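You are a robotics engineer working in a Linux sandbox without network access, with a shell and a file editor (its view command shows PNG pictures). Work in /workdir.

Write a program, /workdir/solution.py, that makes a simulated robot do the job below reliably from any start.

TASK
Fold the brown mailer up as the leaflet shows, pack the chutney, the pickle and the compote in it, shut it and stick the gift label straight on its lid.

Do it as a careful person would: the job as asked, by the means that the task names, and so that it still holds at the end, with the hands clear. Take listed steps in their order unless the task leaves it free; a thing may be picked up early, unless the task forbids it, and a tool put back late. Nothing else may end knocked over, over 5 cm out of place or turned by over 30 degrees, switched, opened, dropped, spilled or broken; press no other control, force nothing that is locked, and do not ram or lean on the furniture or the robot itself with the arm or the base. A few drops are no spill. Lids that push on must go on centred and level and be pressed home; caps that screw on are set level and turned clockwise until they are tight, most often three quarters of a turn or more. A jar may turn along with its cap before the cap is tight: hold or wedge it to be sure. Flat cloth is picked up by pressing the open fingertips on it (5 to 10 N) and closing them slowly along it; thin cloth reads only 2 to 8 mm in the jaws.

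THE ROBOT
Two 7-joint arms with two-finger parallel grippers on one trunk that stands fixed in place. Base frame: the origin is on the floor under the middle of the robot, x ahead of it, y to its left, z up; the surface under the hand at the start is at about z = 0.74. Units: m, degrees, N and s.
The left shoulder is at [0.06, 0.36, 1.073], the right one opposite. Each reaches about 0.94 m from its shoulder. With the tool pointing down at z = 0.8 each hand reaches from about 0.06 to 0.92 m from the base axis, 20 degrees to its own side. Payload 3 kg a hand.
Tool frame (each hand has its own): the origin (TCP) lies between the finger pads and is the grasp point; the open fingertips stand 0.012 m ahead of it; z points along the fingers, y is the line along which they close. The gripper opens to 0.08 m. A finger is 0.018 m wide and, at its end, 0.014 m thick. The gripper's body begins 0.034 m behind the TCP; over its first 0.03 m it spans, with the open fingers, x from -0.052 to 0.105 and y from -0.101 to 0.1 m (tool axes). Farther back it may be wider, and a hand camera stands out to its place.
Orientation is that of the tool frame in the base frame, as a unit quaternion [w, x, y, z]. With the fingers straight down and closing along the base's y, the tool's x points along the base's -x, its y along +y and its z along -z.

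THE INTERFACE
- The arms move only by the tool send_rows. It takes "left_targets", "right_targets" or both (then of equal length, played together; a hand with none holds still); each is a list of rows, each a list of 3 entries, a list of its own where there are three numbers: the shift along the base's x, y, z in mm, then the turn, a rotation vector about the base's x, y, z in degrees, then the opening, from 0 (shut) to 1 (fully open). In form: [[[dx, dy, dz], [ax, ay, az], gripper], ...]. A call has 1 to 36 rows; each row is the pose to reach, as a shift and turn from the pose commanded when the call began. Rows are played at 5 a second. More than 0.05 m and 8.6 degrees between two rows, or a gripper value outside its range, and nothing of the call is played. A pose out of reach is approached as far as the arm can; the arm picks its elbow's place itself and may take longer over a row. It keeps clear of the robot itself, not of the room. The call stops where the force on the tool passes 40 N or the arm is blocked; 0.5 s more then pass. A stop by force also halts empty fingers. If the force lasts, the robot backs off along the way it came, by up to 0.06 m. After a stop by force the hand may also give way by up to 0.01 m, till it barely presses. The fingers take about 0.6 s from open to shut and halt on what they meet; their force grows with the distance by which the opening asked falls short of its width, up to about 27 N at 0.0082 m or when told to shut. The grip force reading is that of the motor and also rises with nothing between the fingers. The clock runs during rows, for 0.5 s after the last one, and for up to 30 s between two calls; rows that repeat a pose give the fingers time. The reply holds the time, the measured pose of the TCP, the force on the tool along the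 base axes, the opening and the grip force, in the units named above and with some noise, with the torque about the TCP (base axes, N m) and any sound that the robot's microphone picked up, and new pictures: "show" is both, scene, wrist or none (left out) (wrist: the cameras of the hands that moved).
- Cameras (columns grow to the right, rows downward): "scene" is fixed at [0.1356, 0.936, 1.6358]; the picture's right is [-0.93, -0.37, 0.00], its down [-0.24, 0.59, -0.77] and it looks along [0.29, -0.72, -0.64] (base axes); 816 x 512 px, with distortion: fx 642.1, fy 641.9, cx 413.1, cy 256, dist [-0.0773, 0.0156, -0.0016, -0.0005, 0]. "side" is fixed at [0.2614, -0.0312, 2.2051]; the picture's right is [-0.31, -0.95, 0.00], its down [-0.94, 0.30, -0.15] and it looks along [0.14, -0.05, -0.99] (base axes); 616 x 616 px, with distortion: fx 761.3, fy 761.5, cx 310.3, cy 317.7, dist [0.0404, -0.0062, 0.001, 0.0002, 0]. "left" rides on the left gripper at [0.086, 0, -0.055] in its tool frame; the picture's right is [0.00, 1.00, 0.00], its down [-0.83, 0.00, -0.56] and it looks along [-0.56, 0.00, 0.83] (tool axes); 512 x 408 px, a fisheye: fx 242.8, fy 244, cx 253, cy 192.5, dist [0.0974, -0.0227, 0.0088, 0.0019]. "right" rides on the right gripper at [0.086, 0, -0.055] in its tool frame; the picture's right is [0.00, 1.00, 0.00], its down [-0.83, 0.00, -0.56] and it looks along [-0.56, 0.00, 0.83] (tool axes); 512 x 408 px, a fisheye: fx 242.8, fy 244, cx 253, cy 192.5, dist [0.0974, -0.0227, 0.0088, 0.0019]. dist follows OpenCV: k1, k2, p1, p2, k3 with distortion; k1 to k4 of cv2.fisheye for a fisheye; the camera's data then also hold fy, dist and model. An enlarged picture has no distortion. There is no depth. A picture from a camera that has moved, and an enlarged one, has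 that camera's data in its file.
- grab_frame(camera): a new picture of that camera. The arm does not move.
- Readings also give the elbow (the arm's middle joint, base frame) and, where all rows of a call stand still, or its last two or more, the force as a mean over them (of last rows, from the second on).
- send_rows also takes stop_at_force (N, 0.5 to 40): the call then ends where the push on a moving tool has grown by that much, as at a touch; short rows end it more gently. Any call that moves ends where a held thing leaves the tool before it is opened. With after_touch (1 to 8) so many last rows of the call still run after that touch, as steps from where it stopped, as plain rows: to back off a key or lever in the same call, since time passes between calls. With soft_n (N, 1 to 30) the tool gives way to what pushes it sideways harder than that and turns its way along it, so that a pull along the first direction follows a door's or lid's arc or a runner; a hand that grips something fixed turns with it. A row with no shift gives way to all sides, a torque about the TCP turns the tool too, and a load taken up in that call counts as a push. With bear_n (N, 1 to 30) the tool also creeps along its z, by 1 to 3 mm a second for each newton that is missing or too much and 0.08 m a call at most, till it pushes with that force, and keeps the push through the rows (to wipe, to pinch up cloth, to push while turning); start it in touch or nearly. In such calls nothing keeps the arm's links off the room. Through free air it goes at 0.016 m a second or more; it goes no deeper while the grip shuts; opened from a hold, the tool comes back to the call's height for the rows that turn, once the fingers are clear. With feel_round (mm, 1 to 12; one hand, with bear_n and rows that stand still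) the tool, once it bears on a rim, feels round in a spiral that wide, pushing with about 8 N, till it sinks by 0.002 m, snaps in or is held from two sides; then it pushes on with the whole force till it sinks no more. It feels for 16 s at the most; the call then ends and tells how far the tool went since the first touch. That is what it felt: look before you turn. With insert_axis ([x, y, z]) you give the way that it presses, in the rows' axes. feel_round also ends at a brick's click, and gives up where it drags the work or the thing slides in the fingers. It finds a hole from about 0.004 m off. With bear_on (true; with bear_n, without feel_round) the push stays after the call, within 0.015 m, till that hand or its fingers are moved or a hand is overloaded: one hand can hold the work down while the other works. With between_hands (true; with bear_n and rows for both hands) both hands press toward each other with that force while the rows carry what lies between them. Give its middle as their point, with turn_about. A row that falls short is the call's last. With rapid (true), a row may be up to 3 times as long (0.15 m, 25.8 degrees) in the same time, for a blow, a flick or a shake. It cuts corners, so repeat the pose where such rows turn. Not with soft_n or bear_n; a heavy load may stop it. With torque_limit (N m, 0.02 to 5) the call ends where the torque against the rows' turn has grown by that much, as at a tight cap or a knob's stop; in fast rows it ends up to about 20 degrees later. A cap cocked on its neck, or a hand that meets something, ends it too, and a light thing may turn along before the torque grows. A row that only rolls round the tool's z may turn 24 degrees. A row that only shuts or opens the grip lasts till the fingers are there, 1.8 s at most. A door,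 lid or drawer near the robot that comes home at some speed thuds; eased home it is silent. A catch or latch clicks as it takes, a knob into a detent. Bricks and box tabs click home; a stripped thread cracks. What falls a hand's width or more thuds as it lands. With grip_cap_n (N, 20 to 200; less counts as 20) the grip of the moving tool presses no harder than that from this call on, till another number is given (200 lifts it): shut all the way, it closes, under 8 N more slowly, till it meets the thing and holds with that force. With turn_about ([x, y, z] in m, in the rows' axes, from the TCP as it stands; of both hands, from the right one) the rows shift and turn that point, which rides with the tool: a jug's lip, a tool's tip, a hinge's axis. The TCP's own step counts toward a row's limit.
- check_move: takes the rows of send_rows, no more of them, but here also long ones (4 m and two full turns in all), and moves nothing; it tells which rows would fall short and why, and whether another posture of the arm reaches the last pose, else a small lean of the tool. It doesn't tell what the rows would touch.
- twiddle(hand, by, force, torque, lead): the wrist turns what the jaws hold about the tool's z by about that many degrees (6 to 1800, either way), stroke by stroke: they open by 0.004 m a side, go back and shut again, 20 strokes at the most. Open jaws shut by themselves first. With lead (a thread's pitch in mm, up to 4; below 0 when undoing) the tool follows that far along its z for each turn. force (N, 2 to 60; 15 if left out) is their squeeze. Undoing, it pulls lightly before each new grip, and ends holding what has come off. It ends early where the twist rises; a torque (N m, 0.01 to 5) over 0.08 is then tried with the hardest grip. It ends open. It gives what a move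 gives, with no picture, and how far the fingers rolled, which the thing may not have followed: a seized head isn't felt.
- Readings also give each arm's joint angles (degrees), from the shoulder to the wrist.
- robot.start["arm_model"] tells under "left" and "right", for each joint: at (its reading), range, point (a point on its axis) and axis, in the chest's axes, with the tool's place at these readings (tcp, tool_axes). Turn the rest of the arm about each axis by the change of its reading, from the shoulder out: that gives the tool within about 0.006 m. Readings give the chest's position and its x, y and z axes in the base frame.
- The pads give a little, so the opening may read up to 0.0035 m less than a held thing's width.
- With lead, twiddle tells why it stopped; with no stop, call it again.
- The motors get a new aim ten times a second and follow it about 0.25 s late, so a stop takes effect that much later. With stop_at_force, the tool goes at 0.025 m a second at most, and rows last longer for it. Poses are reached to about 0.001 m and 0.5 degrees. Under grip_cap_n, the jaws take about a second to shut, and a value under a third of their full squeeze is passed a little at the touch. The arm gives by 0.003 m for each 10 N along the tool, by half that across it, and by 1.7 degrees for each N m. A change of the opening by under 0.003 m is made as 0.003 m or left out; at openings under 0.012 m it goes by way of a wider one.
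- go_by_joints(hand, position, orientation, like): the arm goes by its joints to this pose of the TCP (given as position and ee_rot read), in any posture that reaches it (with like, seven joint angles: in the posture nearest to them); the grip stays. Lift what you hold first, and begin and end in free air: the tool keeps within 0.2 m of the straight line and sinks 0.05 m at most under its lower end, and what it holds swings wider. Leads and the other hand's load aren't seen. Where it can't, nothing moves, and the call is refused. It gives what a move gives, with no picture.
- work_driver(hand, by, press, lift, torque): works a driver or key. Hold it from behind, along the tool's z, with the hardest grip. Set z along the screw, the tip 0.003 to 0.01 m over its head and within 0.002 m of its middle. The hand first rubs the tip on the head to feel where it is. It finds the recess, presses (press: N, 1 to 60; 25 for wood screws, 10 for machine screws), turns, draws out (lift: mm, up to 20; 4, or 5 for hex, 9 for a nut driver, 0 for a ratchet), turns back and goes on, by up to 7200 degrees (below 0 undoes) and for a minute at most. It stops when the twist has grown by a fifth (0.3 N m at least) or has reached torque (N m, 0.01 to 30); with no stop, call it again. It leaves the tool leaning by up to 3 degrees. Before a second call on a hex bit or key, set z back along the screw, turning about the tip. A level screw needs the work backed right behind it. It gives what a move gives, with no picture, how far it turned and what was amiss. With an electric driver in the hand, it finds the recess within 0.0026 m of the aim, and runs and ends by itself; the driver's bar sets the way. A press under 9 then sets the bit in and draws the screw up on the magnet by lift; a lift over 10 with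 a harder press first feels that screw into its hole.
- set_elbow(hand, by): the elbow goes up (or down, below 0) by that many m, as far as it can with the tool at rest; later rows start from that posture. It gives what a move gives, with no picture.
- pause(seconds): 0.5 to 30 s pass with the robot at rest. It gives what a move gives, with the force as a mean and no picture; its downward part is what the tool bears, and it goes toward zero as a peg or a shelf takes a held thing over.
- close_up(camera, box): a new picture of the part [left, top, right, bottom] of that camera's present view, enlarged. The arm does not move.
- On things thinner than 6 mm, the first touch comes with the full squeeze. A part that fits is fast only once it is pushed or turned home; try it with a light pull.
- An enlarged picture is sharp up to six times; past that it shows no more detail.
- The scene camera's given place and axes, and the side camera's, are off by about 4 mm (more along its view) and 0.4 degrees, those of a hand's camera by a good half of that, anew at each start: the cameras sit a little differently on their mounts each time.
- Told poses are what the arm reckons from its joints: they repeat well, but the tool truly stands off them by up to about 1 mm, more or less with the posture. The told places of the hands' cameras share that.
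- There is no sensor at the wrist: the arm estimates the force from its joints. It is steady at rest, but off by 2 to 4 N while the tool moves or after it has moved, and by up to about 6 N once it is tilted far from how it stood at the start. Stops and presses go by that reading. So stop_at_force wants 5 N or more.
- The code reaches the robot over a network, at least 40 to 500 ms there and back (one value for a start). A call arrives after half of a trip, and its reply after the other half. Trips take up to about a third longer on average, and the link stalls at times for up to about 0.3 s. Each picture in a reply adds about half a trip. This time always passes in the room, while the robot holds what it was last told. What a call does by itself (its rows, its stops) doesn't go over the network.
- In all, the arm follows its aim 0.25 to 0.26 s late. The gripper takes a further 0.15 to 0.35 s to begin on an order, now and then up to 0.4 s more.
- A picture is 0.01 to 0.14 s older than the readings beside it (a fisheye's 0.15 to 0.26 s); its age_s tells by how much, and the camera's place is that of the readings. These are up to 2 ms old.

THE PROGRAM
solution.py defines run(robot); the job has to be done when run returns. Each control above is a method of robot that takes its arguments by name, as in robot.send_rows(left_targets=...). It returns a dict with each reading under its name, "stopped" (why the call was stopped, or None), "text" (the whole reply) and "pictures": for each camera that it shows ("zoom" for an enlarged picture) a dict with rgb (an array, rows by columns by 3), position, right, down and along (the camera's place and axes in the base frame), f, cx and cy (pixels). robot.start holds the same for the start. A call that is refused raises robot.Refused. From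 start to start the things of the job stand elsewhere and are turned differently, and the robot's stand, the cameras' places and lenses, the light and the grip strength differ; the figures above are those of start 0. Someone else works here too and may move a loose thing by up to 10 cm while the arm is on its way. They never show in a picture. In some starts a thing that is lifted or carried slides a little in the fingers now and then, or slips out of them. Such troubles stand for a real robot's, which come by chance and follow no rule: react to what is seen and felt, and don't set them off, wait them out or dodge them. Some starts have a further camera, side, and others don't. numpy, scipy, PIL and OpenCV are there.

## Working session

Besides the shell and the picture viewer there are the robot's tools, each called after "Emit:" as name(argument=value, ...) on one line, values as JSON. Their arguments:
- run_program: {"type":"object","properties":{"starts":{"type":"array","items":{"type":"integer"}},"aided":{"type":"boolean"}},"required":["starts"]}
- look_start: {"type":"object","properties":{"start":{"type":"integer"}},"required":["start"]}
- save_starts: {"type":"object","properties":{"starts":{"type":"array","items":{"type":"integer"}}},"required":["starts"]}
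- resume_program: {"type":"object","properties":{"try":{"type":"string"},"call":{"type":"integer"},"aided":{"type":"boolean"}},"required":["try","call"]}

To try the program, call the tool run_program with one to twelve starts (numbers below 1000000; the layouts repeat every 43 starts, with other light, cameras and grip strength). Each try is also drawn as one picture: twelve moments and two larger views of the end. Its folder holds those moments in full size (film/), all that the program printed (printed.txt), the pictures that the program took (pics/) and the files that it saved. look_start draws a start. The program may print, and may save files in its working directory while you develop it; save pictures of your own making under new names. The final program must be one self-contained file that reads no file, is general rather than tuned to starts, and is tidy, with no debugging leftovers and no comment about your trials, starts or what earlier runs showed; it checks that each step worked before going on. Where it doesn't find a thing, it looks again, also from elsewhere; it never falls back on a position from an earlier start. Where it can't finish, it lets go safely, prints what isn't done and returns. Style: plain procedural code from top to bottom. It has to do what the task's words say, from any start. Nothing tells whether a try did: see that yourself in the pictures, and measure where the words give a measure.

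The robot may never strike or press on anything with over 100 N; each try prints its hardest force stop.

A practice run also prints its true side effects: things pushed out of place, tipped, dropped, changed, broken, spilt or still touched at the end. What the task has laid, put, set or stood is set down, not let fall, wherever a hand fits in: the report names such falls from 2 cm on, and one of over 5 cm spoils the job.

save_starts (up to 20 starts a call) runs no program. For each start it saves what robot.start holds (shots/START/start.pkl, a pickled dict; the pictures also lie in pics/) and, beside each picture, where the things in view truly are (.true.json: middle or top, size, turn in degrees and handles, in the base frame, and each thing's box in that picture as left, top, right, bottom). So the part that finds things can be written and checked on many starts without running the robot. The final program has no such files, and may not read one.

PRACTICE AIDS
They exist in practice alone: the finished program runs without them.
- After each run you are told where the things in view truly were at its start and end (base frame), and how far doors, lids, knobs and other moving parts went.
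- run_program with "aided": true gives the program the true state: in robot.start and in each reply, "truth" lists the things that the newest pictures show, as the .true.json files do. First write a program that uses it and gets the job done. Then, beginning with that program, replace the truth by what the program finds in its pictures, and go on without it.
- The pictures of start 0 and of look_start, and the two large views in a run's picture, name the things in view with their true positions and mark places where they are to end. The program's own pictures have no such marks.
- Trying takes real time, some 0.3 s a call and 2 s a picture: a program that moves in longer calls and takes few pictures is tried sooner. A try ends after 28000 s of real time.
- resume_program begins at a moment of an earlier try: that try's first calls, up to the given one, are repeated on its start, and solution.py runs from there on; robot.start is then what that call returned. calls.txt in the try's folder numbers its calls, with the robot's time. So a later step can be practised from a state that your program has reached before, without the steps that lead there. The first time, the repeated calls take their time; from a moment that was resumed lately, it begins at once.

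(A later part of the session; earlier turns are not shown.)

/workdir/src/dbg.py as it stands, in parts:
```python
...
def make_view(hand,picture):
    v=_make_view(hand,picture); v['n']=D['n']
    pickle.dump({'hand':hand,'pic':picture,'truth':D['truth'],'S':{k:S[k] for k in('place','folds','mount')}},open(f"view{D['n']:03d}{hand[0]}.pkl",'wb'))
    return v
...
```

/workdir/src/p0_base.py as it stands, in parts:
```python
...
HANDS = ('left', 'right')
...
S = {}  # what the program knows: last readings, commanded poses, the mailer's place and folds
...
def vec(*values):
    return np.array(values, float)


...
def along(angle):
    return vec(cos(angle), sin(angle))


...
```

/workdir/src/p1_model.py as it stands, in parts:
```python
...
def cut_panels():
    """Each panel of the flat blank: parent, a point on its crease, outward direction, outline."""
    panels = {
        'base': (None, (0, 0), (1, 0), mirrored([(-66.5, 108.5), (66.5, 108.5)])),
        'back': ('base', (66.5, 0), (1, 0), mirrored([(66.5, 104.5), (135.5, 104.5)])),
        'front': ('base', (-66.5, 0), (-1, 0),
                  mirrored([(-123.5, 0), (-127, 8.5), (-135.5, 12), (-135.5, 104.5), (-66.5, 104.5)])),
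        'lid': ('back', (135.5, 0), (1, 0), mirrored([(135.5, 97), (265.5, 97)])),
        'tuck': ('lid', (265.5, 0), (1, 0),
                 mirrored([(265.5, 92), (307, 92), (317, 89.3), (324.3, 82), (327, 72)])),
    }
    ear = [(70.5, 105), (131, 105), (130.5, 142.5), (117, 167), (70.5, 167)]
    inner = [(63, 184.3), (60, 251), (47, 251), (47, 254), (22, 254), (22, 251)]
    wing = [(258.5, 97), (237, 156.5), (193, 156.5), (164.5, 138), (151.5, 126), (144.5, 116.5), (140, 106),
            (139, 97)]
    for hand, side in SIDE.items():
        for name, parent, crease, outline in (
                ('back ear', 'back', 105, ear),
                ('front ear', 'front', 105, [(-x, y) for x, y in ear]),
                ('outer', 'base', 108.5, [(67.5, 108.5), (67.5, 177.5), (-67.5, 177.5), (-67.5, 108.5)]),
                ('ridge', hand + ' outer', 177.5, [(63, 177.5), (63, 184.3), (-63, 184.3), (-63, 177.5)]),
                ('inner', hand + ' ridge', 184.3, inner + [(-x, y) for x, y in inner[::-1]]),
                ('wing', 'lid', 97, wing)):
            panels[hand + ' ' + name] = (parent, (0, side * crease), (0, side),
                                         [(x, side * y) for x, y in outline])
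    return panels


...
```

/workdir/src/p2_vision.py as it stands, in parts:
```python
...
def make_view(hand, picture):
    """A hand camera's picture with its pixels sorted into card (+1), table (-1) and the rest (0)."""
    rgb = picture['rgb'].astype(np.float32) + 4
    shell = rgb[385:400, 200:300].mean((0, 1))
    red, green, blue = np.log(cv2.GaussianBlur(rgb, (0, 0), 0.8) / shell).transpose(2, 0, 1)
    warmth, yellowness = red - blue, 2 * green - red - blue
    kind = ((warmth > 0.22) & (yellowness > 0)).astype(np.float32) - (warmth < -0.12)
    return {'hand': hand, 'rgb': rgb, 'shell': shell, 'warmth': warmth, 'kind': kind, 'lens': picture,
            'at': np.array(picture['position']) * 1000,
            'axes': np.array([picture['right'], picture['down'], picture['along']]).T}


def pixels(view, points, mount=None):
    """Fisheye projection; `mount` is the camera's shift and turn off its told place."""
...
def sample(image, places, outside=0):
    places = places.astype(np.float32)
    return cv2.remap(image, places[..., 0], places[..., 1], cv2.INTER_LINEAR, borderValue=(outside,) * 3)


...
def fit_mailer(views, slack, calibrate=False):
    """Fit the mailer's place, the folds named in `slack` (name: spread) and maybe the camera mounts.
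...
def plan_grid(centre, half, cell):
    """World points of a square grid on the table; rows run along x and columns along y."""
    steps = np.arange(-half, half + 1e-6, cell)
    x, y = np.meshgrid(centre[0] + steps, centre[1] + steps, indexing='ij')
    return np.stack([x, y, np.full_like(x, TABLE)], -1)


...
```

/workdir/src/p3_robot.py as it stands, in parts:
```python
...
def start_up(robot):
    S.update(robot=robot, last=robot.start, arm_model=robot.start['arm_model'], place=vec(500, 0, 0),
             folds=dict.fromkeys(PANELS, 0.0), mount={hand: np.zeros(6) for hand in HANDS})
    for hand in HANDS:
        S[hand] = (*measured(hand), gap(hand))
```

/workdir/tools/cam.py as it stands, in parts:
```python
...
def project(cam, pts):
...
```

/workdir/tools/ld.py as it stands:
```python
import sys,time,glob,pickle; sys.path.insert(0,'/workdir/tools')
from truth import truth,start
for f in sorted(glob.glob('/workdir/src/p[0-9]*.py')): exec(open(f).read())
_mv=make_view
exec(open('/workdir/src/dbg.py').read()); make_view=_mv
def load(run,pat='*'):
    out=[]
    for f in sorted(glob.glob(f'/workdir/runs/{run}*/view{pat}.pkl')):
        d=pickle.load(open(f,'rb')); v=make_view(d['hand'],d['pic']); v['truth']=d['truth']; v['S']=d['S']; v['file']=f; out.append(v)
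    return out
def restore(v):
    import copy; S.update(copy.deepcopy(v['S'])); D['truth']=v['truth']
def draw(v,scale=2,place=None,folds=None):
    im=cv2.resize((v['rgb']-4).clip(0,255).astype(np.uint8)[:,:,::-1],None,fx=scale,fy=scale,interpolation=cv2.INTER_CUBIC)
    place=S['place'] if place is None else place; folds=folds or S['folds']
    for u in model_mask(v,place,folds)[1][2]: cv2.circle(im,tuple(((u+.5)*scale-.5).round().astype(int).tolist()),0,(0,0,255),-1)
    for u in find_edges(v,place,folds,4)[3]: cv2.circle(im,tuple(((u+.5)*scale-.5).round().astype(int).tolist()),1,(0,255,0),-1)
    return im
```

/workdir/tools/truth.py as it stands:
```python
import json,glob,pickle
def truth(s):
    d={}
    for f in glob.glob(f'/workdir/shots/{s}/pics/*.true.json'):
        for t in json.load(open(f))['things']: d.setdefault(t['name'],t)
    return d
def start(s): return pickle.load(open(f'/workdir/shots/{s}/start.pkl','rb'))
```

Emit:
run_program(starts=[35,41], aided=true)

```text
start 35: the program ran to its end; ended at 49 s after 32 calls; force stops 1, the hardest at 40 N; side effects: none; picture: runs/070_start35/film.png
truly, at the start (base frame, m): brown mailer middle [0.566, -0.125, 0.741], turned -126.0 degrees; chutney middle [0.436, 0.218, 0.762], turned 133.0 degrees; brown mailer inside top [0.569, -0.127, 0.743], turned -126.0 degrees; pickle middle [0.571, 0.211, 0.762], turned 96.0 degrees; compote middle [0.66, 0.201, 0.762], turned 37.0 degrees; gift label middle [0.661, -0.456, 0.815], turned -119.0 degrees; brown mailer back wall middle [0.648, -0.185, 0.741], turned to -0.0 degrees (shut 90.0, open 0.0); brown mailer lid middle [0.728, -0.244, 0.741], turned to -0.0 degrees (shut 90.0, open 0.0); brown mailer right back ear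 middle [0.567, -0.293, 0.741], turned to 0.0 degrees (shut 90.0, open 0.0); brown mailer right lid wing middle [0.656, -0.343, 0.741], turned to 0.0 degrees (shut 90.0, open 0.0); brown mailer left front ear middle [0.566, 0.043, 0.741], turned to -0.0 degrees (shut 90.0, open 0.0); brown mailer right outer wall middle [0.482, -0.24, 0.741], turned to 0.0 degrees (shut 90.0, open 0.0); brown mailer tuck flap middle [0.805, -0.3, 0.741], turned to -0.0 degrees (shut 90.0, open 0.0); label feeder middle [0.684, -0.468, 0.777], turned -119.0 degrees; brown mailer left lid wing middle [0.801, -0.145, 0.741], turned to 0.0 degrees (shut 90.0, open 0.0); brown mailer right wall top middle [0.459, -0.271, 0.741], turned to 0.0 degrees (shut 90.0, open 0.0)
truly, at the end (base frame, m): brown mailer middle [0.485, -0.147, 0.742], turned -90.0 degrees; chutney middle [0.436, 0.218, 0.762], turned 133.0 degrees; brown mailer inside top [0.489, -0.147, 0.743], turned -90.0 degrees; pickle middle [0.571, 0.211, 0.762], turned 96.0 degrees; compote middle [0.66, 0.201, 0.762], turned 37.0 degrees; gift label middle [0.661, -0.456, 0.815], turned -119.0 degrees; brown mailer left outer wall middle [0.486, -0.004, 0.742], turned to 0.0 degrees (shut 90.0, open 0.0); brown mailer right outer wall middle [0.485, -0.29, 0.742], turned to -0.0 degrees (shut 90.0, open 0.0); brown mailer right wall top middle [0.485, -0.327, 0.742], turned to 0.2 degrees (shut 90.0, open 0.0); brown mailer left wall top middle [0.486, 0.034, 0.742], turned to 0.2 degrees (shut 90.0, open 0.0); brown mailer right inner wall middle [0.485, -0.365, 0.742], turned to -0.0 degrees (shut 90.0, open 0.0); brown mailer left inner wall middle [0.486, 0.072, 0.742], turned to 0.0 degrees (shut 90.0, open 0.0);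 brown mailer left front ear middle [0.386, -0.011, 0.742], turned to 0.0 degrees (shut 90.0, open 0.0); brown mailer right front ear middle [0.385, -0.281, 0.742], turned to 0.0 degrees (shut 90.0, open 0.0); brown mailer right back ear middle [0.585, -0.282, 0.742], turned to 0.0 degrees (shut 90.0, open 0.0); brown mailer left back ear middle [0.585, -0.012, 0.742], turned to 0.1 degrees (shut 90.0, open 0.0)
truly, parts that move: brown mailer back wall turns from 90 (shut) to 0 (open) degrees: -0 at the start, -0 to -0 on the way, -0 at the end; brown mailer lid turns from 90 (shut) to 0 (open) degrees: -0 at the start, -0 to -0 on the way, -0 at the end; brown mailer right back ear turns from 90 (shut) to 0 (open) degrees: 0 at the start, 0 to 0 on the way, 0 at the end; brown mailer right lid wing turns from 90 (shut) to 0 (open) degrees: 0 at the start, 0 to 0 on the way, 0 at the end; brown mailer left front ear turns from 90 (shut) to 0 (open) degrees: -0 at the start, -0 to -0 on the way, 0 at the end; brown mailer right outer wall turns from 90 (shut) to 0 (open) degrees: 0 at the start, 0 to 0 on the way, -0 at the end; brown mailer tuck flap turns from 90 (shut) to 0 (open) degrees: -0 at the start, -0 to -0 on the way, -0 at the end; brown mailer left lid wing turns from 90 (shut) to 0 (open) degrees: 0 at the start, 0 to 0 on the way, 0 at the end
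[3 6s] pressed [10, 12] | [-1.2 -2.6  0.2]  | F [-5. -0. 11.] [-3. -3. 12.] sw [7, 1]
  STOP 4 stopped in row 10 (right hand): the force on the tool passed its limit at 40 N (the readings are fro
[4 10s] dragged | [-11.8  -2.6   7. ]  | F [ 0. -0. -2.] [-0.  0.  1.] sw [2, 3]
[8 13s] moved [-44.8  -0.4  36.2] [-34.2   0.1  29. ] | [-1.3 -2.1 -0.1]  | F [ 1. -0.  1.] [ 1.  0. -0.] sw [1, 1]
[11 18s] pressed [7, 8] | [-1.4 -2.1 -0. ]  | F [-3. -0.  8.] [-3. -1.  8.] sw [2, 3]
[12 21s] dragged | [ 8.6 -8.8 -7.1]  | F [-3. -0.  9.] [ 2. -1.  7.] sw [7, 1]
[16 24s] moved [ 34.2  -0.1 -29. ] [ 23.2   7.3 -22. ] | [-2.3 -1.5 -0.1]  | F [-0.  0. -0.] [ 0.  1. -1.] sw [7, 0]
[19 30s] pressed [12, 20] | [-2.5 -1.6 -0.1]  | F [-5. -0. 14.] [-2. -4. 20.] sw [6, 1]
[20 33s] dragged | [-9.6 -3.   3.6]  | F [ 8.  0. 11.] [-7.  2. 20.] sw [1, 4]
[24 36s] moved [-33.7  -7.8  29.1] [-25.7  -6.7  25.6] | [-1.1 -1.9 -0.1]  | F [ 1.  0. -1.] [ 1. -0. -0.] sw [1, 1]
[27 42s] pressed [11, 12] | [-1.1 -1.9 -0.1]  | F [-3.  2. 12.] [-4. -0. 13.] sw [2, 4]
[28 45s] dragged | [-6.4 -3.8  0.1]  | F [4. 3. 9.] [ 4.  1. 10.] sw [1, 3]
[32 48s] moved [-47.9 -23.1   3.6] [-43.6 -21.8   3.3] | [-1.  -2.2 -0.1]  | F [-1.  0.  1.] [ 0.  0. -0.] sw [1, -2]

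start 41: the program ran to its end; ended at 47 s after 32 calls; force stops 1, the hardest at 40 N; side effects: none; picture: runs/070_start41/film.png
truly, at the start (base frame, m): brown mailer middle [0.555, -0.159, 0.741], turned -110.0 degrees; chutney middle [0.719, 0.181, 0.762], turned 1.0 degrees; brown mailer inside top [0.558, -0.161, 0.743], turned -110.0 degrees; pickle middle [0.49, 0.252, 0.762], turned -149.0 degrees; compote middle [0.627, 0.17, 0.762], turned -162.0 degrees; gift label middle [0.829, -0.473, 0.815], turned -125.0 degrees; brown mailer right outer wall middle [0.505, -0.293, 0.741], turned to 0.0 degrees (shut 90.0, open 0.0); brown mailer right wall top middle [0.492, -0.329, 0.741], turned to 0.0 degrees (shut 90.0, open 0.0); brown mailer right inner wall middle [0.479, -0.364, 0.741], turned to 0.0 degrees (shut 90.0, open 0.0); brown mailer right back ear middle [0.601, -0.321, 0.741], turned to 0.0 degrees (shut 90.0, open 0.0); brown mailer right front ear middle [0.414, -0.251, 0.741], turned to -0.0 degrees (shut 90.0, open 0.0); brown mailer back wall middle [0.649, -0.195, 0.741], turned to -0.0 degrees (shut 90.0, open 0.0); brown mailer right lid wing middle [0.701, -0.345, 0.741], turned to 0.0 degrees (shut 90.0, open 0.0); brown mailer front wall middle [0.46, -0.124, 0.741], turned to 0.0 degrees (shut 90.0, open 0.0); brown mailer lid middle [0.742, -0.229, 0.741], turned to -0.0 degrees (shut 90.0, open 0.0); brown mailer left front ear middle [0.508, 0.002, 0.741], turned to -0.0 degrees (shut 90.0, open 0.0)
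truly, at the end (base frame, m): brown mailer middle [0.484, -0.146, 0.742], turned -90.0 degrees; chutney middle [0.719, 0.181, 0.762], turned 1.0 degrees; brown mailer inside top [0.488, -0.146, 0.743], turned -90.0 degrees; pickle middle [0.49, 0.252, 0.762], turned -149.0 degrees; compote middle [0.627, 0.17, 0.762], turned -162.0 degrees; gift label middle [0.829, -0.473, 0.815], turned -125.0 degrees; brown mailer left outer wall middle [0.484, -0.003, 0.742], turned to -0.0 degrees (shut 90.0, open 0.0); brown mailer right outer wall middle [0.485, -0.289, 0.742], turned to -0.0 degrees (shut 90.0, open 0.0); brown mailer right wall top middle [0.485, -0.327, 0.742], turned to 0.3 degrees (shut 90.0, open 0.0); brown mailer left wall top middle [0.484, 0.035, 0.742], turned to 0.1 degrees (shut 90.0, open 0.0); brown mailer right inner wall middle [0.485, -0.364, 0.742], turned to 0.0 degrees (shut 90.0, open 0.0); brown mailer left inner wall middle [0.484, 0.072, 0.742], turned to 0.0 degrees (shut 90.0, open 0.0); brown mailer left front ear middle [0.384, -0.011, 0.742], turned to 0.0 degrees (shut 90.0, open 0.0); brown mailer right front ear middle [0.385, -0.281, 0.742], turned to 0.0 degrees (shut 90.0, open 0.0); brown mailer left back ear middle [0.584, -0.011, 0.742], turned to 0.0 degrees (shut 90.0, open 0.0); brown mailer right back ear middle [0.584, -0.281, 0.742], turned to 0.0 degrees (shut 90.0, open 0.0)
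truly, parts that move: brown mailer right outer wall turns from 90 (shut) to 0 (open) degrees: 0 at the start, 0 to 0 on the way, -0 at the end; brown mailer right wall top turns from 90 (shut) to 0 (open) degrees: 0 at the start, 0 to 0.3 on the way, 0.3 at the end; brown mailer right inner wall turns from 90 (shut) to 0 (open) degrees: 0 at the start, 0 to 0 on the way, 0 at the end; brown mailer right back ear turns from 90 (shut) to 0 (open) degrees: 0 at the start, 0 to 0 on the way, 0 at the end; brown mailer right front ear turns from 90 (shut) to 0 (open) degrees: -0 at the start, -0 to -0 on the way, 0 at the end; brown mailer back wall turns from 90 (shut) to 0 (open) degrees: -0 at the start, -0 to -0 on the way, -0 at the end; brown mailer right lid wing turns from 90 (shut) to 0 (open) degrees: 0 at the start, 0 to 0 on the way, 0 at the end; brown mailer front wall turns from 90 (shut) to 0 (open) degrees: 0 at the start, 0 to 0 on the way, 0 at the end
[3 8s] pressed [12, 13] | [-0.6 -2.5  0.1]  | F [-5.  3. 12.] [-3. -2. 14.] sw [8, 1]
[4 10s] dragged | [-7.6  0.6  3.2]  | F [ 4. -1.  9.] [-5. -7. 16.] sw [4, 2]
[8 13s] moved [-34.1  33.7  20.4] [-26.9  31.3  17.3] | [ 0.2 -2.5 -0.1]  | F [-1.  0. -0.] [1. 2. 1.] sw [3, 0]
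[11 19s] pressed [7, 8] | [ 0.1 -2.5 -0.1]  | F [-2.  4.  7.] [-1.  1.  9.] sw [5, 2]
  STOP 12 stopped in row 3 (left hand): the force on the tool passed its limit at 40 N (the readings are from 
[12 20s] dragged | [ 24.5 -28.  -14.7]  | F [-1.  1.  1.] [-0.  1.  4.] sw [5, 2]
[16 24s] moved [ 26.9 -31.3 -17.3] [ 1.8 -6.3 -2.6] | [-0.6 -2.9 -0. ]  | F [-0.  1.  0.] [1. 1. 0.] sw [7, 0]
[19 30s] pressed [18, 19] | [-0.7 -2.9 -0.1]  | F [-7.  5. 18.] [-5. -2. 21.] sw [5, 2]
[20 32s] dragged | [-3.5 -1.   0.8]  | F [ 7.  1. 12.] [-4. -7. 22.] sw [4, 2]
[24 35s] moved [-9.1  8.7  5.7] [-6.3  7.6  4.9] | [ 0.5 -2.5 -0.1]  | F [-0.  1. -2.] [ 1. -0.  0.] sw [3, 0]
[27 41s] pressed [13, 14] | [ 0.4 -2.5 -0.1]  | F [-5.  4. 12.] [-4. -2. 17.] sw [4, 2]
[28 43s] dragged | [-5.  -4.2  0. ]  | F [ 3.  3. 10.] [ 5.  4. 14.] sw [4, 2]
[32 46s] moved [-42.8 -21.    0.8] [-38.3 -18.7   0.7] | [ 0.2 -1.7 -0.3]  | F [ 1.  0. -0.] [1. 0. 1.] sw [3, -1]
```

```bash
cd /workdir; python3 - <<'E'
import re
p='src/p1_model.py'; s=open(p).read()
s=s.replace("[(70.5, 105), (131, 105), (130.5, 142.5), (117, 167), (70.5, 167)]","[(70.5, 105), (132, 105), (131.5, 141.5), (117, 167), (70.5, 167)]")
s=s.replace("[(63, 184.3), (60, 251), (47, 251), (47, 254), (22, 254), (22, 251)]","[(64, 184.3), (60.8, 251), (47, 251), (47, 253.5), (22, 253.5), (22, 251)]")
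s=s.replace("(164.5, 138), (151.5, 126), (144.5, 116.5), (140, 106),\n            (139, 97)]","(164, 138.5), (151, 126.5), (144, 117), (139.5, 106),\n            (138.5, 97)]")
s=s.replace("[(63, 177.5), (63, 184.3), (-63, 184.3), (-63, 177.5)]","[(64, 177.5), (64, 184.3), (-64, 184.3), (-64, 177.5)]")
s=s.replace("[(-123.5, 0), (-127, 8.5), (-135.5, 12),","[(-124, 0), (-127.5, 8), (-135.5, 11.5),")
open(p,'w').write(s)
E
cat > tools/v3.py <<'E'
exec(open('/workdir/tools/ld.py').read())
ims=[]
for run in ('069_start20','069_start41'):
    vs=load(run)[:4]
    ims.append(np.hstack([(v['rgb']-4).astype(np.uint8)[:,:,::-1] for v in vs]))
cv2.imwrite('/workdir/view/a.png',np.vstack(ims))
E
python3 tools/v3.py
```

```text
(no output)
```

View /workdir/view/a.png

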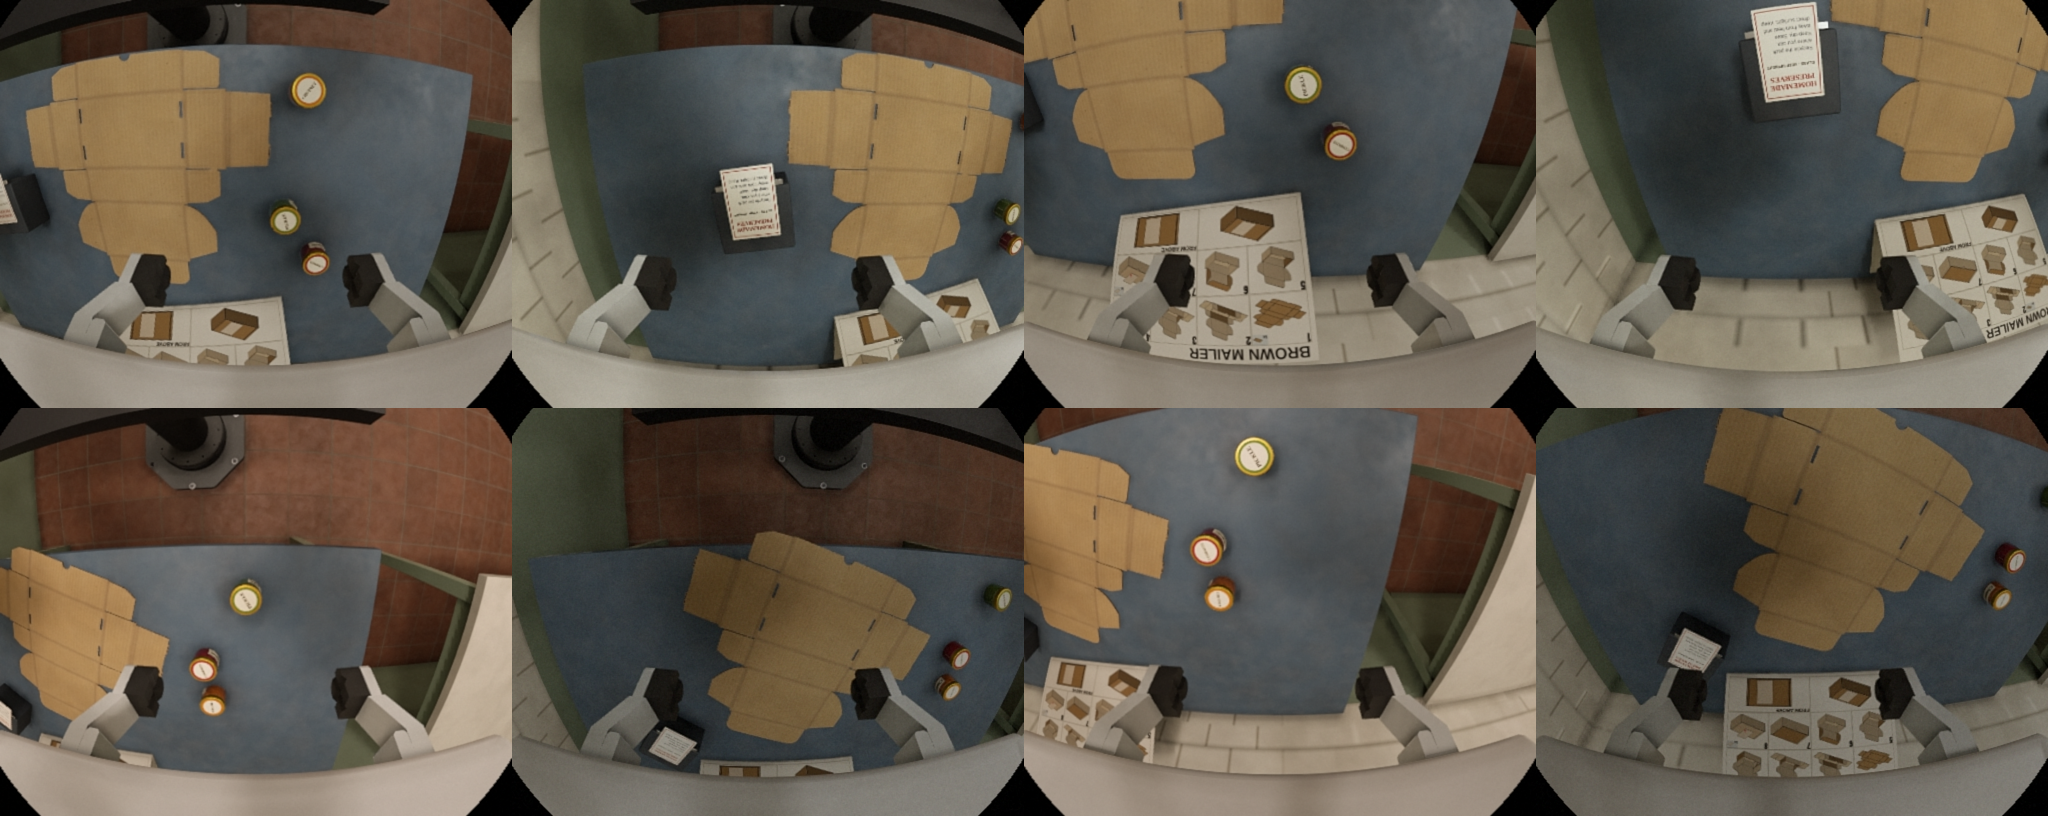

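```bash
cd /workdir; python3 - <<'E'
p='src/p2_vision.py'; s=open(p).read()
s=s.replace("""    shell = rgb[385:400, 200:300].mean((0, 1))
    red, green, blue = np.log(cv2.GaussianBlur(rgb, (0, 0), 0.8) / shell).transpose(2, 0, 1)
""","""    shell = rgb[385:400, 200:300].mean((0, 1))  # the hand's white shell gives the camera's colour cast
    white = S['white'].setdefault(hand, shell)
    red, green, blue = np.log(cv2.GaussianBlur(rgb, (0, 0), 0.8) / white).transpose(2, 0, 1)
""")
s=s.replace("'shell': shell, ","'white': white, ")
open(p,'w').write(s)
p='src/p3_robot.py'; s=open(p).read()
s=s.replace("mount={hand: np.zeros(6) for hand in HANDS})","mount={hand: np.zeros(6) for hand in HANDS}, white={})")
open(p,'w').write(s)
p='src/dbg.py'; s=open(p).read()
s=s.replace("('place','folds','mount')","('place','folds','mount','white')")
open(p,'w').write(s)
p='tools/ld.py'; s=open(p).read()
s=s.replace("    out=[]\n","    out=[]; S['white']={}\n").replace("d=pickle.load(open(f,'rb')); ","d=pickle.load(open(f,'rb')); S['white']=d['S'].get('white',S['white']); ")
open(p,'w').write(s)
E
cat > src/p2b_things.py <<'E'
# ---------------------------------------------------------------- seeing the other things

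JAR_HEIGHT, LABEL_HEIGHT = 45, 75
LABEL_LENGTH, LABEL_WIDTH = 114, 76


def disc(radius):
    return cv2.getStructuringElement(cv2.MORPH_ELLIPSE, (2 * int(radius) + 1,) * 2)


def plan_colours(view, grid):
    """Logarithms of red, green and blue at the grid's points, as shares of the hand's white."""
    return np.log(sample(view['rgb'], pixels(view, grid), 4) / view['white']).transpose(2, 0, 1)


def find_jars(view, centre=(600, 200), half=500, cell=2, height=JAR_HEIGHT):
    """(x, y, greenness of the ring) of each jar top: a white disc in a strongly coloured ring."""
    grid = plan_grid(centre, half, cell) + (0, 0, height)
    red, green, blue = plan_colours(view, grid)
    warmth = (red + green) / 2 - blue
    paper = ((abs(warmth) < 0.3) & (blue > -0.5)).astype(np.uint8)
    paper = cv2.morphologyEx(paper, cv2.MORPH_CLOSE, disc(3 / cell))
    _, parts, stats, centres = cv2.connectedComponentsWithStats(paper)
    directions = along(np.arange(0, 360, 10)).T / cell
    jars = []
    for number in np.flatnonzero(abs(stats[:, 4] * cell ** 2 - 1000) < 500):
        outline = cv2.convexHull(cv2.findNonZero((parts == number).astype(np.uint8)))
        moments = cv2.moments(outline)
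        middle = vec(moments['m10'], moments['m01']) / moments['m00']
        radius = cv2.minEnclosingCircle(outline)[1]
        ring = (middle + directions * 22)[None]
        if moments['m00'] > 2.4 * radius ** 2 and (sample(warmth, ring) > 0.4).mean() > 0.7:
            greenness = np.median(sample(green - red, (middle + directions * 20)[None]))
            jars.append(vec(*(grid[0, 0, :2] + middle[::-1] * cell), greenness))
    return jars


def find_label(view, centre=(600, -200), half=500, cell=2, height=LABEL_HEIGHT):
    """(x, y, yaw) of a white rectangle of the label's size at this height, or None."""
    grid = plan_grid(centre, half, cell) + (0, 0, height)
    red, green, blue = plan_colours(view, grid)
    paper = ((blue > -0.5) & (abs(red - blue - 0.05) < 0.2)).astype(np.uint8)
    paper = cv2.morphologyEx(paper, cv2.MORPH_CLOSE, disc(4 / cell))
    for outline in cv2.findContours(paper, cv2.RETR_LIST, cv2.CHAIN_APPROX_SIMPLE)[0]:
        if abs(cv2.contourArea(outline) * cell ** 2 / (LABEL_LENGTH * LABEL_WIDTH) - 1) > 0.25:
            continue
        body = cv2.morphologyEx(cv2.fillPoly(paper * 0, [outline], 1), cv2.MORPH_OPEN, disc(12 / cell))
        if not body.any():
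            continue
        (column, row), sides, angle = cv2.minAreaRect(cv2.findNonZero(body))
        if abs(np.sort(sides) * cell - (LABEL_WIDTH, LABEL_LENGTH)).max() < 9:
            yaw = (-angle + (90 if sides[0] > sides[1] else 0) + 90) % 180 - 90
            return vec(*(grid[0, 0, :2] + vec(row, column) * cell), yaw)
    return None


def read_leaflet(view):
    """How far left of the lid's middle the leaflet's view from above draws the label, or None."""
    steps = np.arange(-1.2, 1.2, 0.003)
    forward, up = vec(0.74, 0, -0.67), vec(0.67, 0, 0.74)
    rays = forward - steps[:, None, None] * up - steps[None, :, None] * vec(0, 1, 0)
    red, green, blue = plan_colours(view, view['at'] + 1000 * rays)
    ink = cv2.morphologyEx((cv2.GaussianBlur(red - blue, (0, 0), 1) > 0.2).astype(np.uint8), cv2.MORPH_CLOSE, disc(2))
    for outline in cv2.findContours(ink, cv2.RETR_LIST, cv2.CHAIN_APPROX_SIMPLE)[0]:
        hull = cv2.convexHull(outline)
        corners = cv2.approxPolyDP(hull, 0.03 * cv2.arcLength(hull, True), True)[:, 0].astype(np.float32)
        if len(corners) != 4 or not 1000 < cv2.contourArea(hull) < min(20000, 1.15 * cv2.contourArea(corners)):
            continue
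        corners = corners[np.argsort(np.arctan2(*(corners - corners.mean(0)).T[::-1]))]
        square = cv2.getPerspectiveTransform(corners, np.float32([(0, 0), (217, 0), (217, 140), (0, 140)]))
        paleness = cv2.warpPerspective(blue, square, (218, 141))[35:105].mean(0)[25:-25]
        stripe = np.flatnonzero(paleness > (paleness.max() + paleness.min()) / 2) + 25
        width = stripe[-1] - stripe[0] + 1 if len(stripe) else 0
        if np.ptp(paleness) > 0.5 and abs(width - LABEL_WIDTH) < 12 and len(stripe) > width - 3:
            return 108.5 - stripe.mean()
    return None


E
cat > tools/v4.py <<'E'
exec(open('/workdir/tools/ld.py').read())
def show(s,vs):
    t=truth(s); J={n:np.array(t[n]['centre'][:2])*1000 for n in ('chutney','pickle','compote') if n in t}; l=t['gift label']; L=vec(l['centre'][0]*1000,l['centre'][1]*1000,(l['yaw']+180)%180-90)
    o=[]
    for v in vs:
        for j in find_jars(v):
            n=min(J,key=lambda n:np.linalg.norm(J[n]-j[:2])); o.append(f"{n[:2]}{np.linalg.norm(J[n]-j[:2]):.0f}:{j[2]:.2f}")
        a=find_label(v)
        if a is not None: o.append('L'+str((a-L).round()))
        a=read_leaflet(v)
        if a is not None: o.append(f'off{a:.0f}')
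        o.append('|')
    print(s,*o)
t0=time.time()
for s in (20,16,35,41):
    vs=load(f'069_start{s}')[:10]; restore(vs[-1]); S['place'],_,S['mount'],n,sh=fit_mailer(vs,{},True); show(s,vs)
print(time.time()-t0)
for s in range(0,43):
    st=start(s); S['white']={}; S['mount']={h:np.zeros(6) for h in HANDS}; show(s,[make_view(h,st['pictures'][h]) for h in HANDS])
E
python3 tools/v4.py
```

```text
20 ch1:-0.30 pi1:-0.04 co1:-0.42 | L[-2.  2. -1.] | pi0:0.00 co1:-0.52 off-20 | L[-2.  2. -1.] off-20 | pi0:0.03 off-21 | off-21 | | | ch1:-0.41 off-16 | off-14 |
16 ch0:-0.24 pi1:0.00 co1:-0.47 | off-20 | pi0:0.01 co1:-0.57 off-18 | L[ 2. -1. -0.] off-21 | pi1:0.02 off-22 | off-20 | pi1:0.08 off-20 | | ch0:-0.46 pi0:0.02 | off-18 |
35 pi1:0.00 co1:-0.30 | off-22 | pi1:0.01 co1:-0.39 | L[351. 198.  80.] off-21 | L[347. 122. -16.] off-24 | off-22 | off-24 | | | off-20 |
41 pi3:-0.02 co2:-0.38 ch4:-0.21 | L[-4. -2. -0.] | co2:-0.48 ch3:-0.25 off-20 | ch1:-0.16 L[121. 332.  93.] off-19 | off-19 | L[-8.  3. -3.] off28 | | | | off-26 |
11.030519962310791
0 ch4:-0.29 pi1:0.02 | pi9:-0.01 L[ 6. -4. -1.] |
1 pi4:0.00 ch3:-0.40 co3:-0.47 | ch2:-0.22 L[-2.  4.  0.] |
2 ch2:-0.42 co2:-0.80 pi3:0.01 off-20 | off-19 |
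3 pi2:0.05 ch3:-0.24 | off-21 |
4 co4:-0.83 pi4:0.02 L[303. 180. -83.] off-20 | co3:-0.31 L[307. 308.  25.] off-22 |
5 co1:-0.85 ch2:-0.27 pi3:0.02 off-24 | ch6:-0.21 off-20 |
6 pi3:0.02 | off-23 |
7 co4:-0.38 ch4:-0.36 pi4:0.01 | pi5:-0.00 L[ 3. -1. -1.] |
8 ch5:-0.35 | L[-1. -1.  1.] off-20 |
9 ch2:-0.35 pi3:0.02 off-30 | co4:-0.39 L[-3. -1. -0.] off-22 |
10 pi2:0.05 ch1:-0.43 | L[-3. -1.  0.] |
11 pi5:0.04 co6:-0.57 ch5:-0.33 off-28 | L[ 0.  1. -0.] off-20 |
12 pi2:0.01 co4:-0.55 ch6:-0.22 | off-20 |
13 ch2:-0.41 pi2:0.03 co3:-0.66 off-20 | pi1:-0.01 L[ 1. -2. -0.] off-20 |
14 co4:-0.61 pi5:-0.01 ch6:-0.27 off-24 | L[485. 214.  86.] off-22 |
15 ch4:-0.23 pi3:-0.01 co2:-0.39 | L[1. 3. 0.] off-23 |
16 pi3:0.03 co4:-0.66 off-19 | off-20 |
17 ch5:-0.38 co5:-0.57 off-23 | off-20 |
18 ch4:-0.29 pi4:0.03 co5:-0.52 | off-21 |
19 ch6:-0.23 co4:-0.38 pi4:-0.00 | off-19 |
20 pi5:-0.00 co7:-0.44 | pi4:0.01 co5:-0.32 off-20 |
21 ch0:-0.38 pi2:-0.00 | |
22 co3:-0.60 | L[-3. -0. -0.] off0 |
23 pi4:0.03 off-23 | L[-5. -4. -0.] |
24 pi2:0.05 | L[-3.  1.  1.] off-17 |
25 ch1:-0.40 pi4:0.01 | off-22 |
26 co2:-0.55 pi1:-0.02 ch1:-0.31 L[272. 187. -60.] off-22 | L[ 1. -4. -1.] off-20 |
27 pi4:0.01 | ch1:-0.17 pi4:-0.01 L[-2. -0. -0.] off-18 |
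28 co2:-0.52 ch1:-0.31 off-20 | ch7:-0.20 off-19 |
29 ch2:-0.36 pi2:0.02 co2:-0.58 off-18 | off-20 |
30 pi5:0.05 co8:-0.46 off-22 | L[ 0. -2. -0.] off-19 |
31 co3:-0.68 ch5:-0.38 off-19 | ch3:-0.22 off-18 |
32 ch1:-0.41 pi2:0.04 off-20 | pi2:0.00 L[-1.  2. -0.] off-20 |
33 pi5:0.03 ch3:-0.30 co3:-0.56 | ch2:-0.21 off-18 |
34 ch3:-0.40 co3:-0.63 pi2:-0.01 off-16 | L[338. 216.  95.] off-20 |
35 ch2:-0.23 pi3:0.01 | off-20 |
36 ch1:-0.29 pi3:0.04 co4:-0.68 off-22 | L[-1.  2.  0.] off-9 |
37 pi3:0.06 off-44 | co6:-0.42 off-22 |
38 co4:-0.83 pi6:0.00 off-21 | off-20 |
39 pi3:0.03 co3:-0.67 off-18 | co5:-0.35 L[-0. -2.  0.] off-20 |
40 pi2:0.01 L[443. 174. -24.] off-22 | off-18 |
41 pi5:0.00 co4:-0.43 ch6:-0.20 | off-20 |
42 ch3:-0.30 pi4:0.00 co5:-0.46 L[-6.  8. -1.] | off-20 |
```

```bash
cd /workdir; cat > tools/v5.py <<'E'
exec(open('/workdir/tools/ld.py').read())
import inspect
src=open('/workdir/src/p2b_things.py').read().replace("            return 108.5 - stripe.mean()","            OUT.append(cv2.warpPerspective((np.exp(np.dstack([blue,green,red]))*140).clip(0,255).astype(np.uint8),np.array([[.5,0,25],[0,.5,25],[0,0,1]])@square,(160,110))); return 108.5 - stripe.mean()")
OUT=[]; exec(src); ims=[]
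for s in range(43):
    st=start(s); S['white']={}; S['mount']={h:np.zeros(6) for h in HANDS}
    for h in ('right','left'):
        a=read_leaflet(make_view(h,st['pictures'][h]))
        if a is not None: ims.append(cv2.putText(OUT[-1],f'{s}:{a:.0f}',(2,108),0,0.45,(255,0,0),1)); break
ims+=[ims[0]*0]*(40-len(ims))
cv2.imwrite('/workdir/view/a.png',np.vstack([np.hstack(ims[i:i+8]) for i in range(0,40,8)]))
E
python3 tools/v5.py
```

```text
(no output)
```

View /workdir/view/a.png

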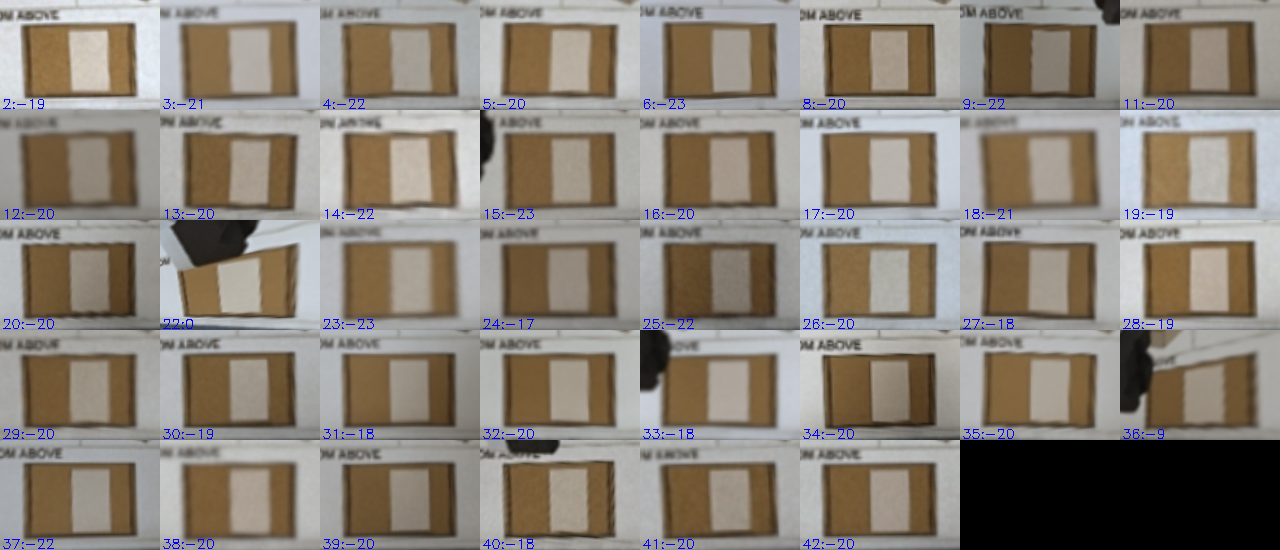

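```bash
cd /workdir; cat > tools/v6.py <<'E'
import sys; sys.path.insert(0,'/workdir/tools')
from truth import *; from cam import *
ims=[]
for s in (0,1,7,10,21,22):
    st=start(s); row=[]
    for c in ('side','scene'):
        cam=st['pictures'][c]; steps=np.arange(-.25,.25,.0015); X,Y=np.meshgrid(steps[60:-40],steps,indexing='ij')
        lf=truth(s).get('leaflet'); ctr=np.array(lf['centre'] if lf else [0.95,-0.03,0.873])
        P=ctr-X[...,None]*np.array([.67,0,.74])-Y[...,None]*np.array([0,1,0]); uv=project(cam,P).astype(np.float32)
        row.append(cv2.remap(cam['rgb'],uv[...,0],uv[...,1],cv2.INTER_CUBIC)[:,:,::-1])
    ims.append(np.vstack(row))
cv2.imwrite('/workdir/view/a.png',np.hstack(ims))
E
python3 tools/v6.py
```

```text
(no output)
```

View /workdir/view/a.png

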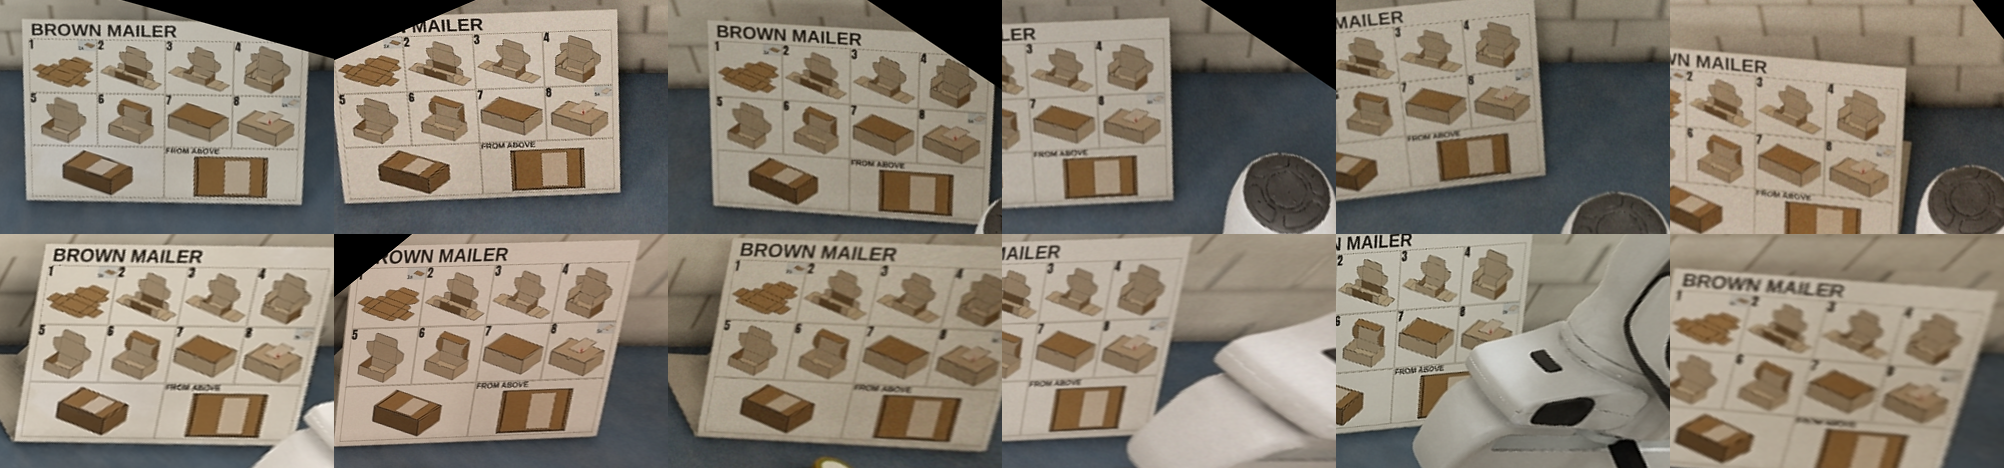

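```bash
cd /workdir
cat > src/p2b_things.py <<'E'
# ---------------------------------------------------------------- seeing the other things

JARS = ('chutney', 'pickle', 'compote')
JAR_HEIGHT, JAR_RADIUS = 45, 26
LABEL_HEIGHT, LABEL_LENGTH, LABEL_WIDTH = 75, 114, 76


def disc(radius):
    return cv2.getStructuringElement(cv2.MORPH_ELLIPSE, (2 * int(radius) + 1,) * 2)


def white_patches(view, grid, cell, area):
    """White outlines of about this area on a level grid, and the grid's log colours as shares of white."""
    red, green, blue = np.log(sample(view['rgb'], pixels(view, grid), 4) / view['white']).transpose(2, 0, 1)
    whiteness = cv2.morphologyEx(np.minimum(red + 0.1, 2 * blue - red), cv2.MORPH_CLOSE, disc(3 / cell))
    outlines = [outline for level in (-0.5, -0.7, -0.3, -0.9, -0.1, -1.1) for outline in
                cv2.findContours((whiteness > level).astype(np.uint8), cv2.RETR_LIST, cv2.CHAIN_APPROX_NONE)[0]
                if abs(cv2.contourArea(outline) * cell ** 2 / area - 1) < 0.4]
    return outlines, red, green, blue


def find_jars(view, centre=(600, 100), half=600, cell=2, height=JAR_HEIGHT):
    """(x, y, hue) of each jar top: a white disc in a coloured ring. Hue 0 is red, 60 yellow."""
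    grid = plan_grid(centre, half, cell) + (0, 0, height)
    outlines, red, green, blue = white_patches(view, grid, cell, 1050)
    directions = along(np.arange(0, 360, 10)).T / cell
    jars = []
    for outline in outlines:
        middle, axes, _ = cv2.fitEllipse(outline)
        place = grid[0, 0, :2] + vec(*middle[::-1]) * cell
        if min(axes) < 0.85 * max(axes) or any(np.linalg.norm(jar[:2] - place) < JAR_RADIUS for jar in jars):
            continue
        if (sample(red - blue, (middle + directions * 22)[None]) > 0.4).mean() > 0.7:
            r, g, b = (np.median(np.exp(sample(colour, (middle + directions * 20)[None])))
                       for colour in (red, green, blue))
            jars.append(vec(*place, np.degrees(np.arctan2(3 ** 0.5 * (g - b), 2 * r - g - b))))
    return jars


def find_label(view, centre=(600, -100), half=600, cell=2, height=LABEL_HEIGHT):
    """(x, y, yaw) of a white rectangle of the label's size on a darker ground, or None."""
    grid = plan_grid(centre, half, cell) + (0, 0, height)
    outlines, _, _, blue = white_patches(view, grid, cell, LABEL_LENGTH * LABEL_WIDTH)
    for outline in outlines:
        body = cv2.morphologyEx(cv2.fillPoly(np.zeros(blue.shape, np.uint8), [outline], 1), cv2.MORPH_OPEN,
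                                disc(12 / cell))
        if not body.any():
            continue
        (column, row), sides, angle = cv2.minAreaRect(cv2.findNonZero(body))
        around = cv2.dilate(body, disc(14 / cell)) > cv2.dilate(body, disc(6 / cell))
        if (abs(np.sort(sides) * cell - (LABEL_WIDTH, LABEL_LENGTH)).max() < 9
                and np.median(blue[body > 0]) - np.median(blue[around]) > 0.6):
            yaw = (-angle + (90 if sides[0] > sides[1] else 0) + 90) % 180 - 90
            return vec(*(grid[0, 0, :2] + vec(row, column) * cell), yaw)
    return None


E
sed -i '/read_leaflet/,+1d; s/:{j\[2\]:.2f}/:{j[2]:.0f}/' tools/v4.py; python3 tools/v4.py
```

```text
20 co1:23 pi1:56 ch1:36 | L[-2.  2. -1.] | co1:21 pi1:60 | L[-2.  3.  0.] | pi1:62 L[-359.  598.   59.] | pi295:36 L[-176.   71.  -95.] | | | ch1:31 L[186. 420. -17.] | L[-0.  0.  0.] |
16 co1:19 pi0:60 ch0:39 | ch1:32 | co1:18 pi0:61 | co1:16 pi1:57 L[ 2. -1. -0.] | pi1:61 L[-1. -2. -1.] | | pi1:67 pi163:36 | | pi0:63 ch0:31 | |
35 co1:20 pi1:60 ch2:42 | ch2:39 | co1:18 pi1:61 | co0:15 pi1:58 L[-0.  1. -1.] | L[-4.  0.  1.] | | | | co0:16 pi1:64 | |
41 ch4:33 co2:21 pi3:58 | ch2:30 co2:14 pi2:56 L[-3. -1. -0.] | ch3:37 co2:19 pi4:57 | ch2:34 co1:18 L[-3. -1. -1.] | L[-4. -2. -1.] | L[-8.  2. -2.] | | | co4:17 | L[-3. -0.  0.] |
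9.491605043411255
0 pi1:62 ch4:37 | pi9:59 L[ 6. -3. -0.] |
1 co3:17 ch3:32 pi4:61 | ch1:32 L[-2.  4. -1.] |
2 pi3:62 co2:18 ch2:34 | pi133:38 co7:25 pi5:64 L[-4. -2. -2.] |
3 ch2:40 pi2:65 co2:22 | |
4 pi4:62 co4:9 | co4:20 pi6:54 L[-1. -3.  1.] |
5 pi3:62 ch2:39 co1:8 | ch6:35 pi5:62 L[-2. -6. -0.] |
6 ch4:32 co3:21 pi3:62 | co2:16 L[-2.  1.  0.] |
7 pi4:63 ch4:35 co4:21 | pi5:59 L[ 3. -2. -1.] |
8 co2:19 ch5:37 | L[-1. -2. -0.] |
9 pi3:61 ch2:35 | co4:20 L[-3.  0.  2.] |
10 ch1:33 pi2:64 | L[-3. -1. -0.] |
11 ch5:36 co6:15 pi5:63 | ch8:24 co6:21 pi6:57 L[ 0.  1. -1.] |
12 ch6:38 co4:20 pi2:62 | L[-1. -2.  0.] |
13 co3:17 pi2:63 ch2:34 | co1:14 pi1:59 L[ 0. -2. -0.] |
14 ch6:36 pi6:59 co4:19 | pi5:55 ch5:31 co5:28 L[1. 1. 0.] |
15 co2:20 pi3:59 ch5:38 | co7:22 L[ 1.  2. -0.] |
16 co4:16 pi3:62 | pi4:60 |
17 co5:16 ch5:33 | co7:15 |
18 co5:16 pi4:62 ch4:37 | L[-5. -6. -1.] |
19 pi4:59 co4:24 ch6:39 L[0. 2. 1.] | co5:27 |
20 co6:21 pi6:59 | co5:23 pi4:60 L[26.  3. 67.] |
21 co4:15 pi2:61 ch0:33 | co3:13 L[-1.  1.  0.] |
22 co3:15 | L[-3. -0. -0.] |
23 pi4:63 | L[-5. -3. -0.] |
24 pi2:64 | L[-4.  1.  1.] |
25 pi4:60 ch1:34 | L[-2. -6. -1.] |
26 ch1:38 pi1:58 co2:14 | ch6:34 L[ 1. -4. -1.] |
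27 pi4:61 co3:14 | pi4:60 ch2:39 L[-2. -1.  0.] |
28 ch2:35 co2:17 | ch7:33 co6:18 L[-3. -3. -1.] |
29 co2:15 pi2:62 ch2:36 | co6:19 |
30 co8:21 pi5:65 | co5:16 L[ 0. -3. -0.] |
31 ch5:35 co3:15 | ch3:32 |
32 co3:18 pi2:65 ch1:32 | pi3:60 co4:21 L[-1.  1. -2.] |
33 co4:21 ch3:36 pi5:62 | ch3:31 L[-1. -3. -0.] |
34 pi2:58 co3:17 ch3:32 | L[ 1. -1.  0.] |
35 co4:20 pi3:61 ch2:40 | co5:20 L[ 0. -1. -1.] |
36 co4:15 pi3:63 ch1:38 | co2:20 L[-1.  2.  0.] |
37 co6:16 pi3:66 ch2:43 | co6:18 |
38 pi6:60 co4:10 | co2:20 L[-2. -5.  0.] |
39 co4:15 pi4:62 | co5:22 L[-0. -2.  0.] |
40 pi2:61 co2:15 | |
41 ch6:34 co4:18 pi5:60 L[-5.  1. -1.] | |
42 co4:21 pi4:61 ch3:36 L[-7.  7. -0.] | L[-1. -4. -2.] |
```

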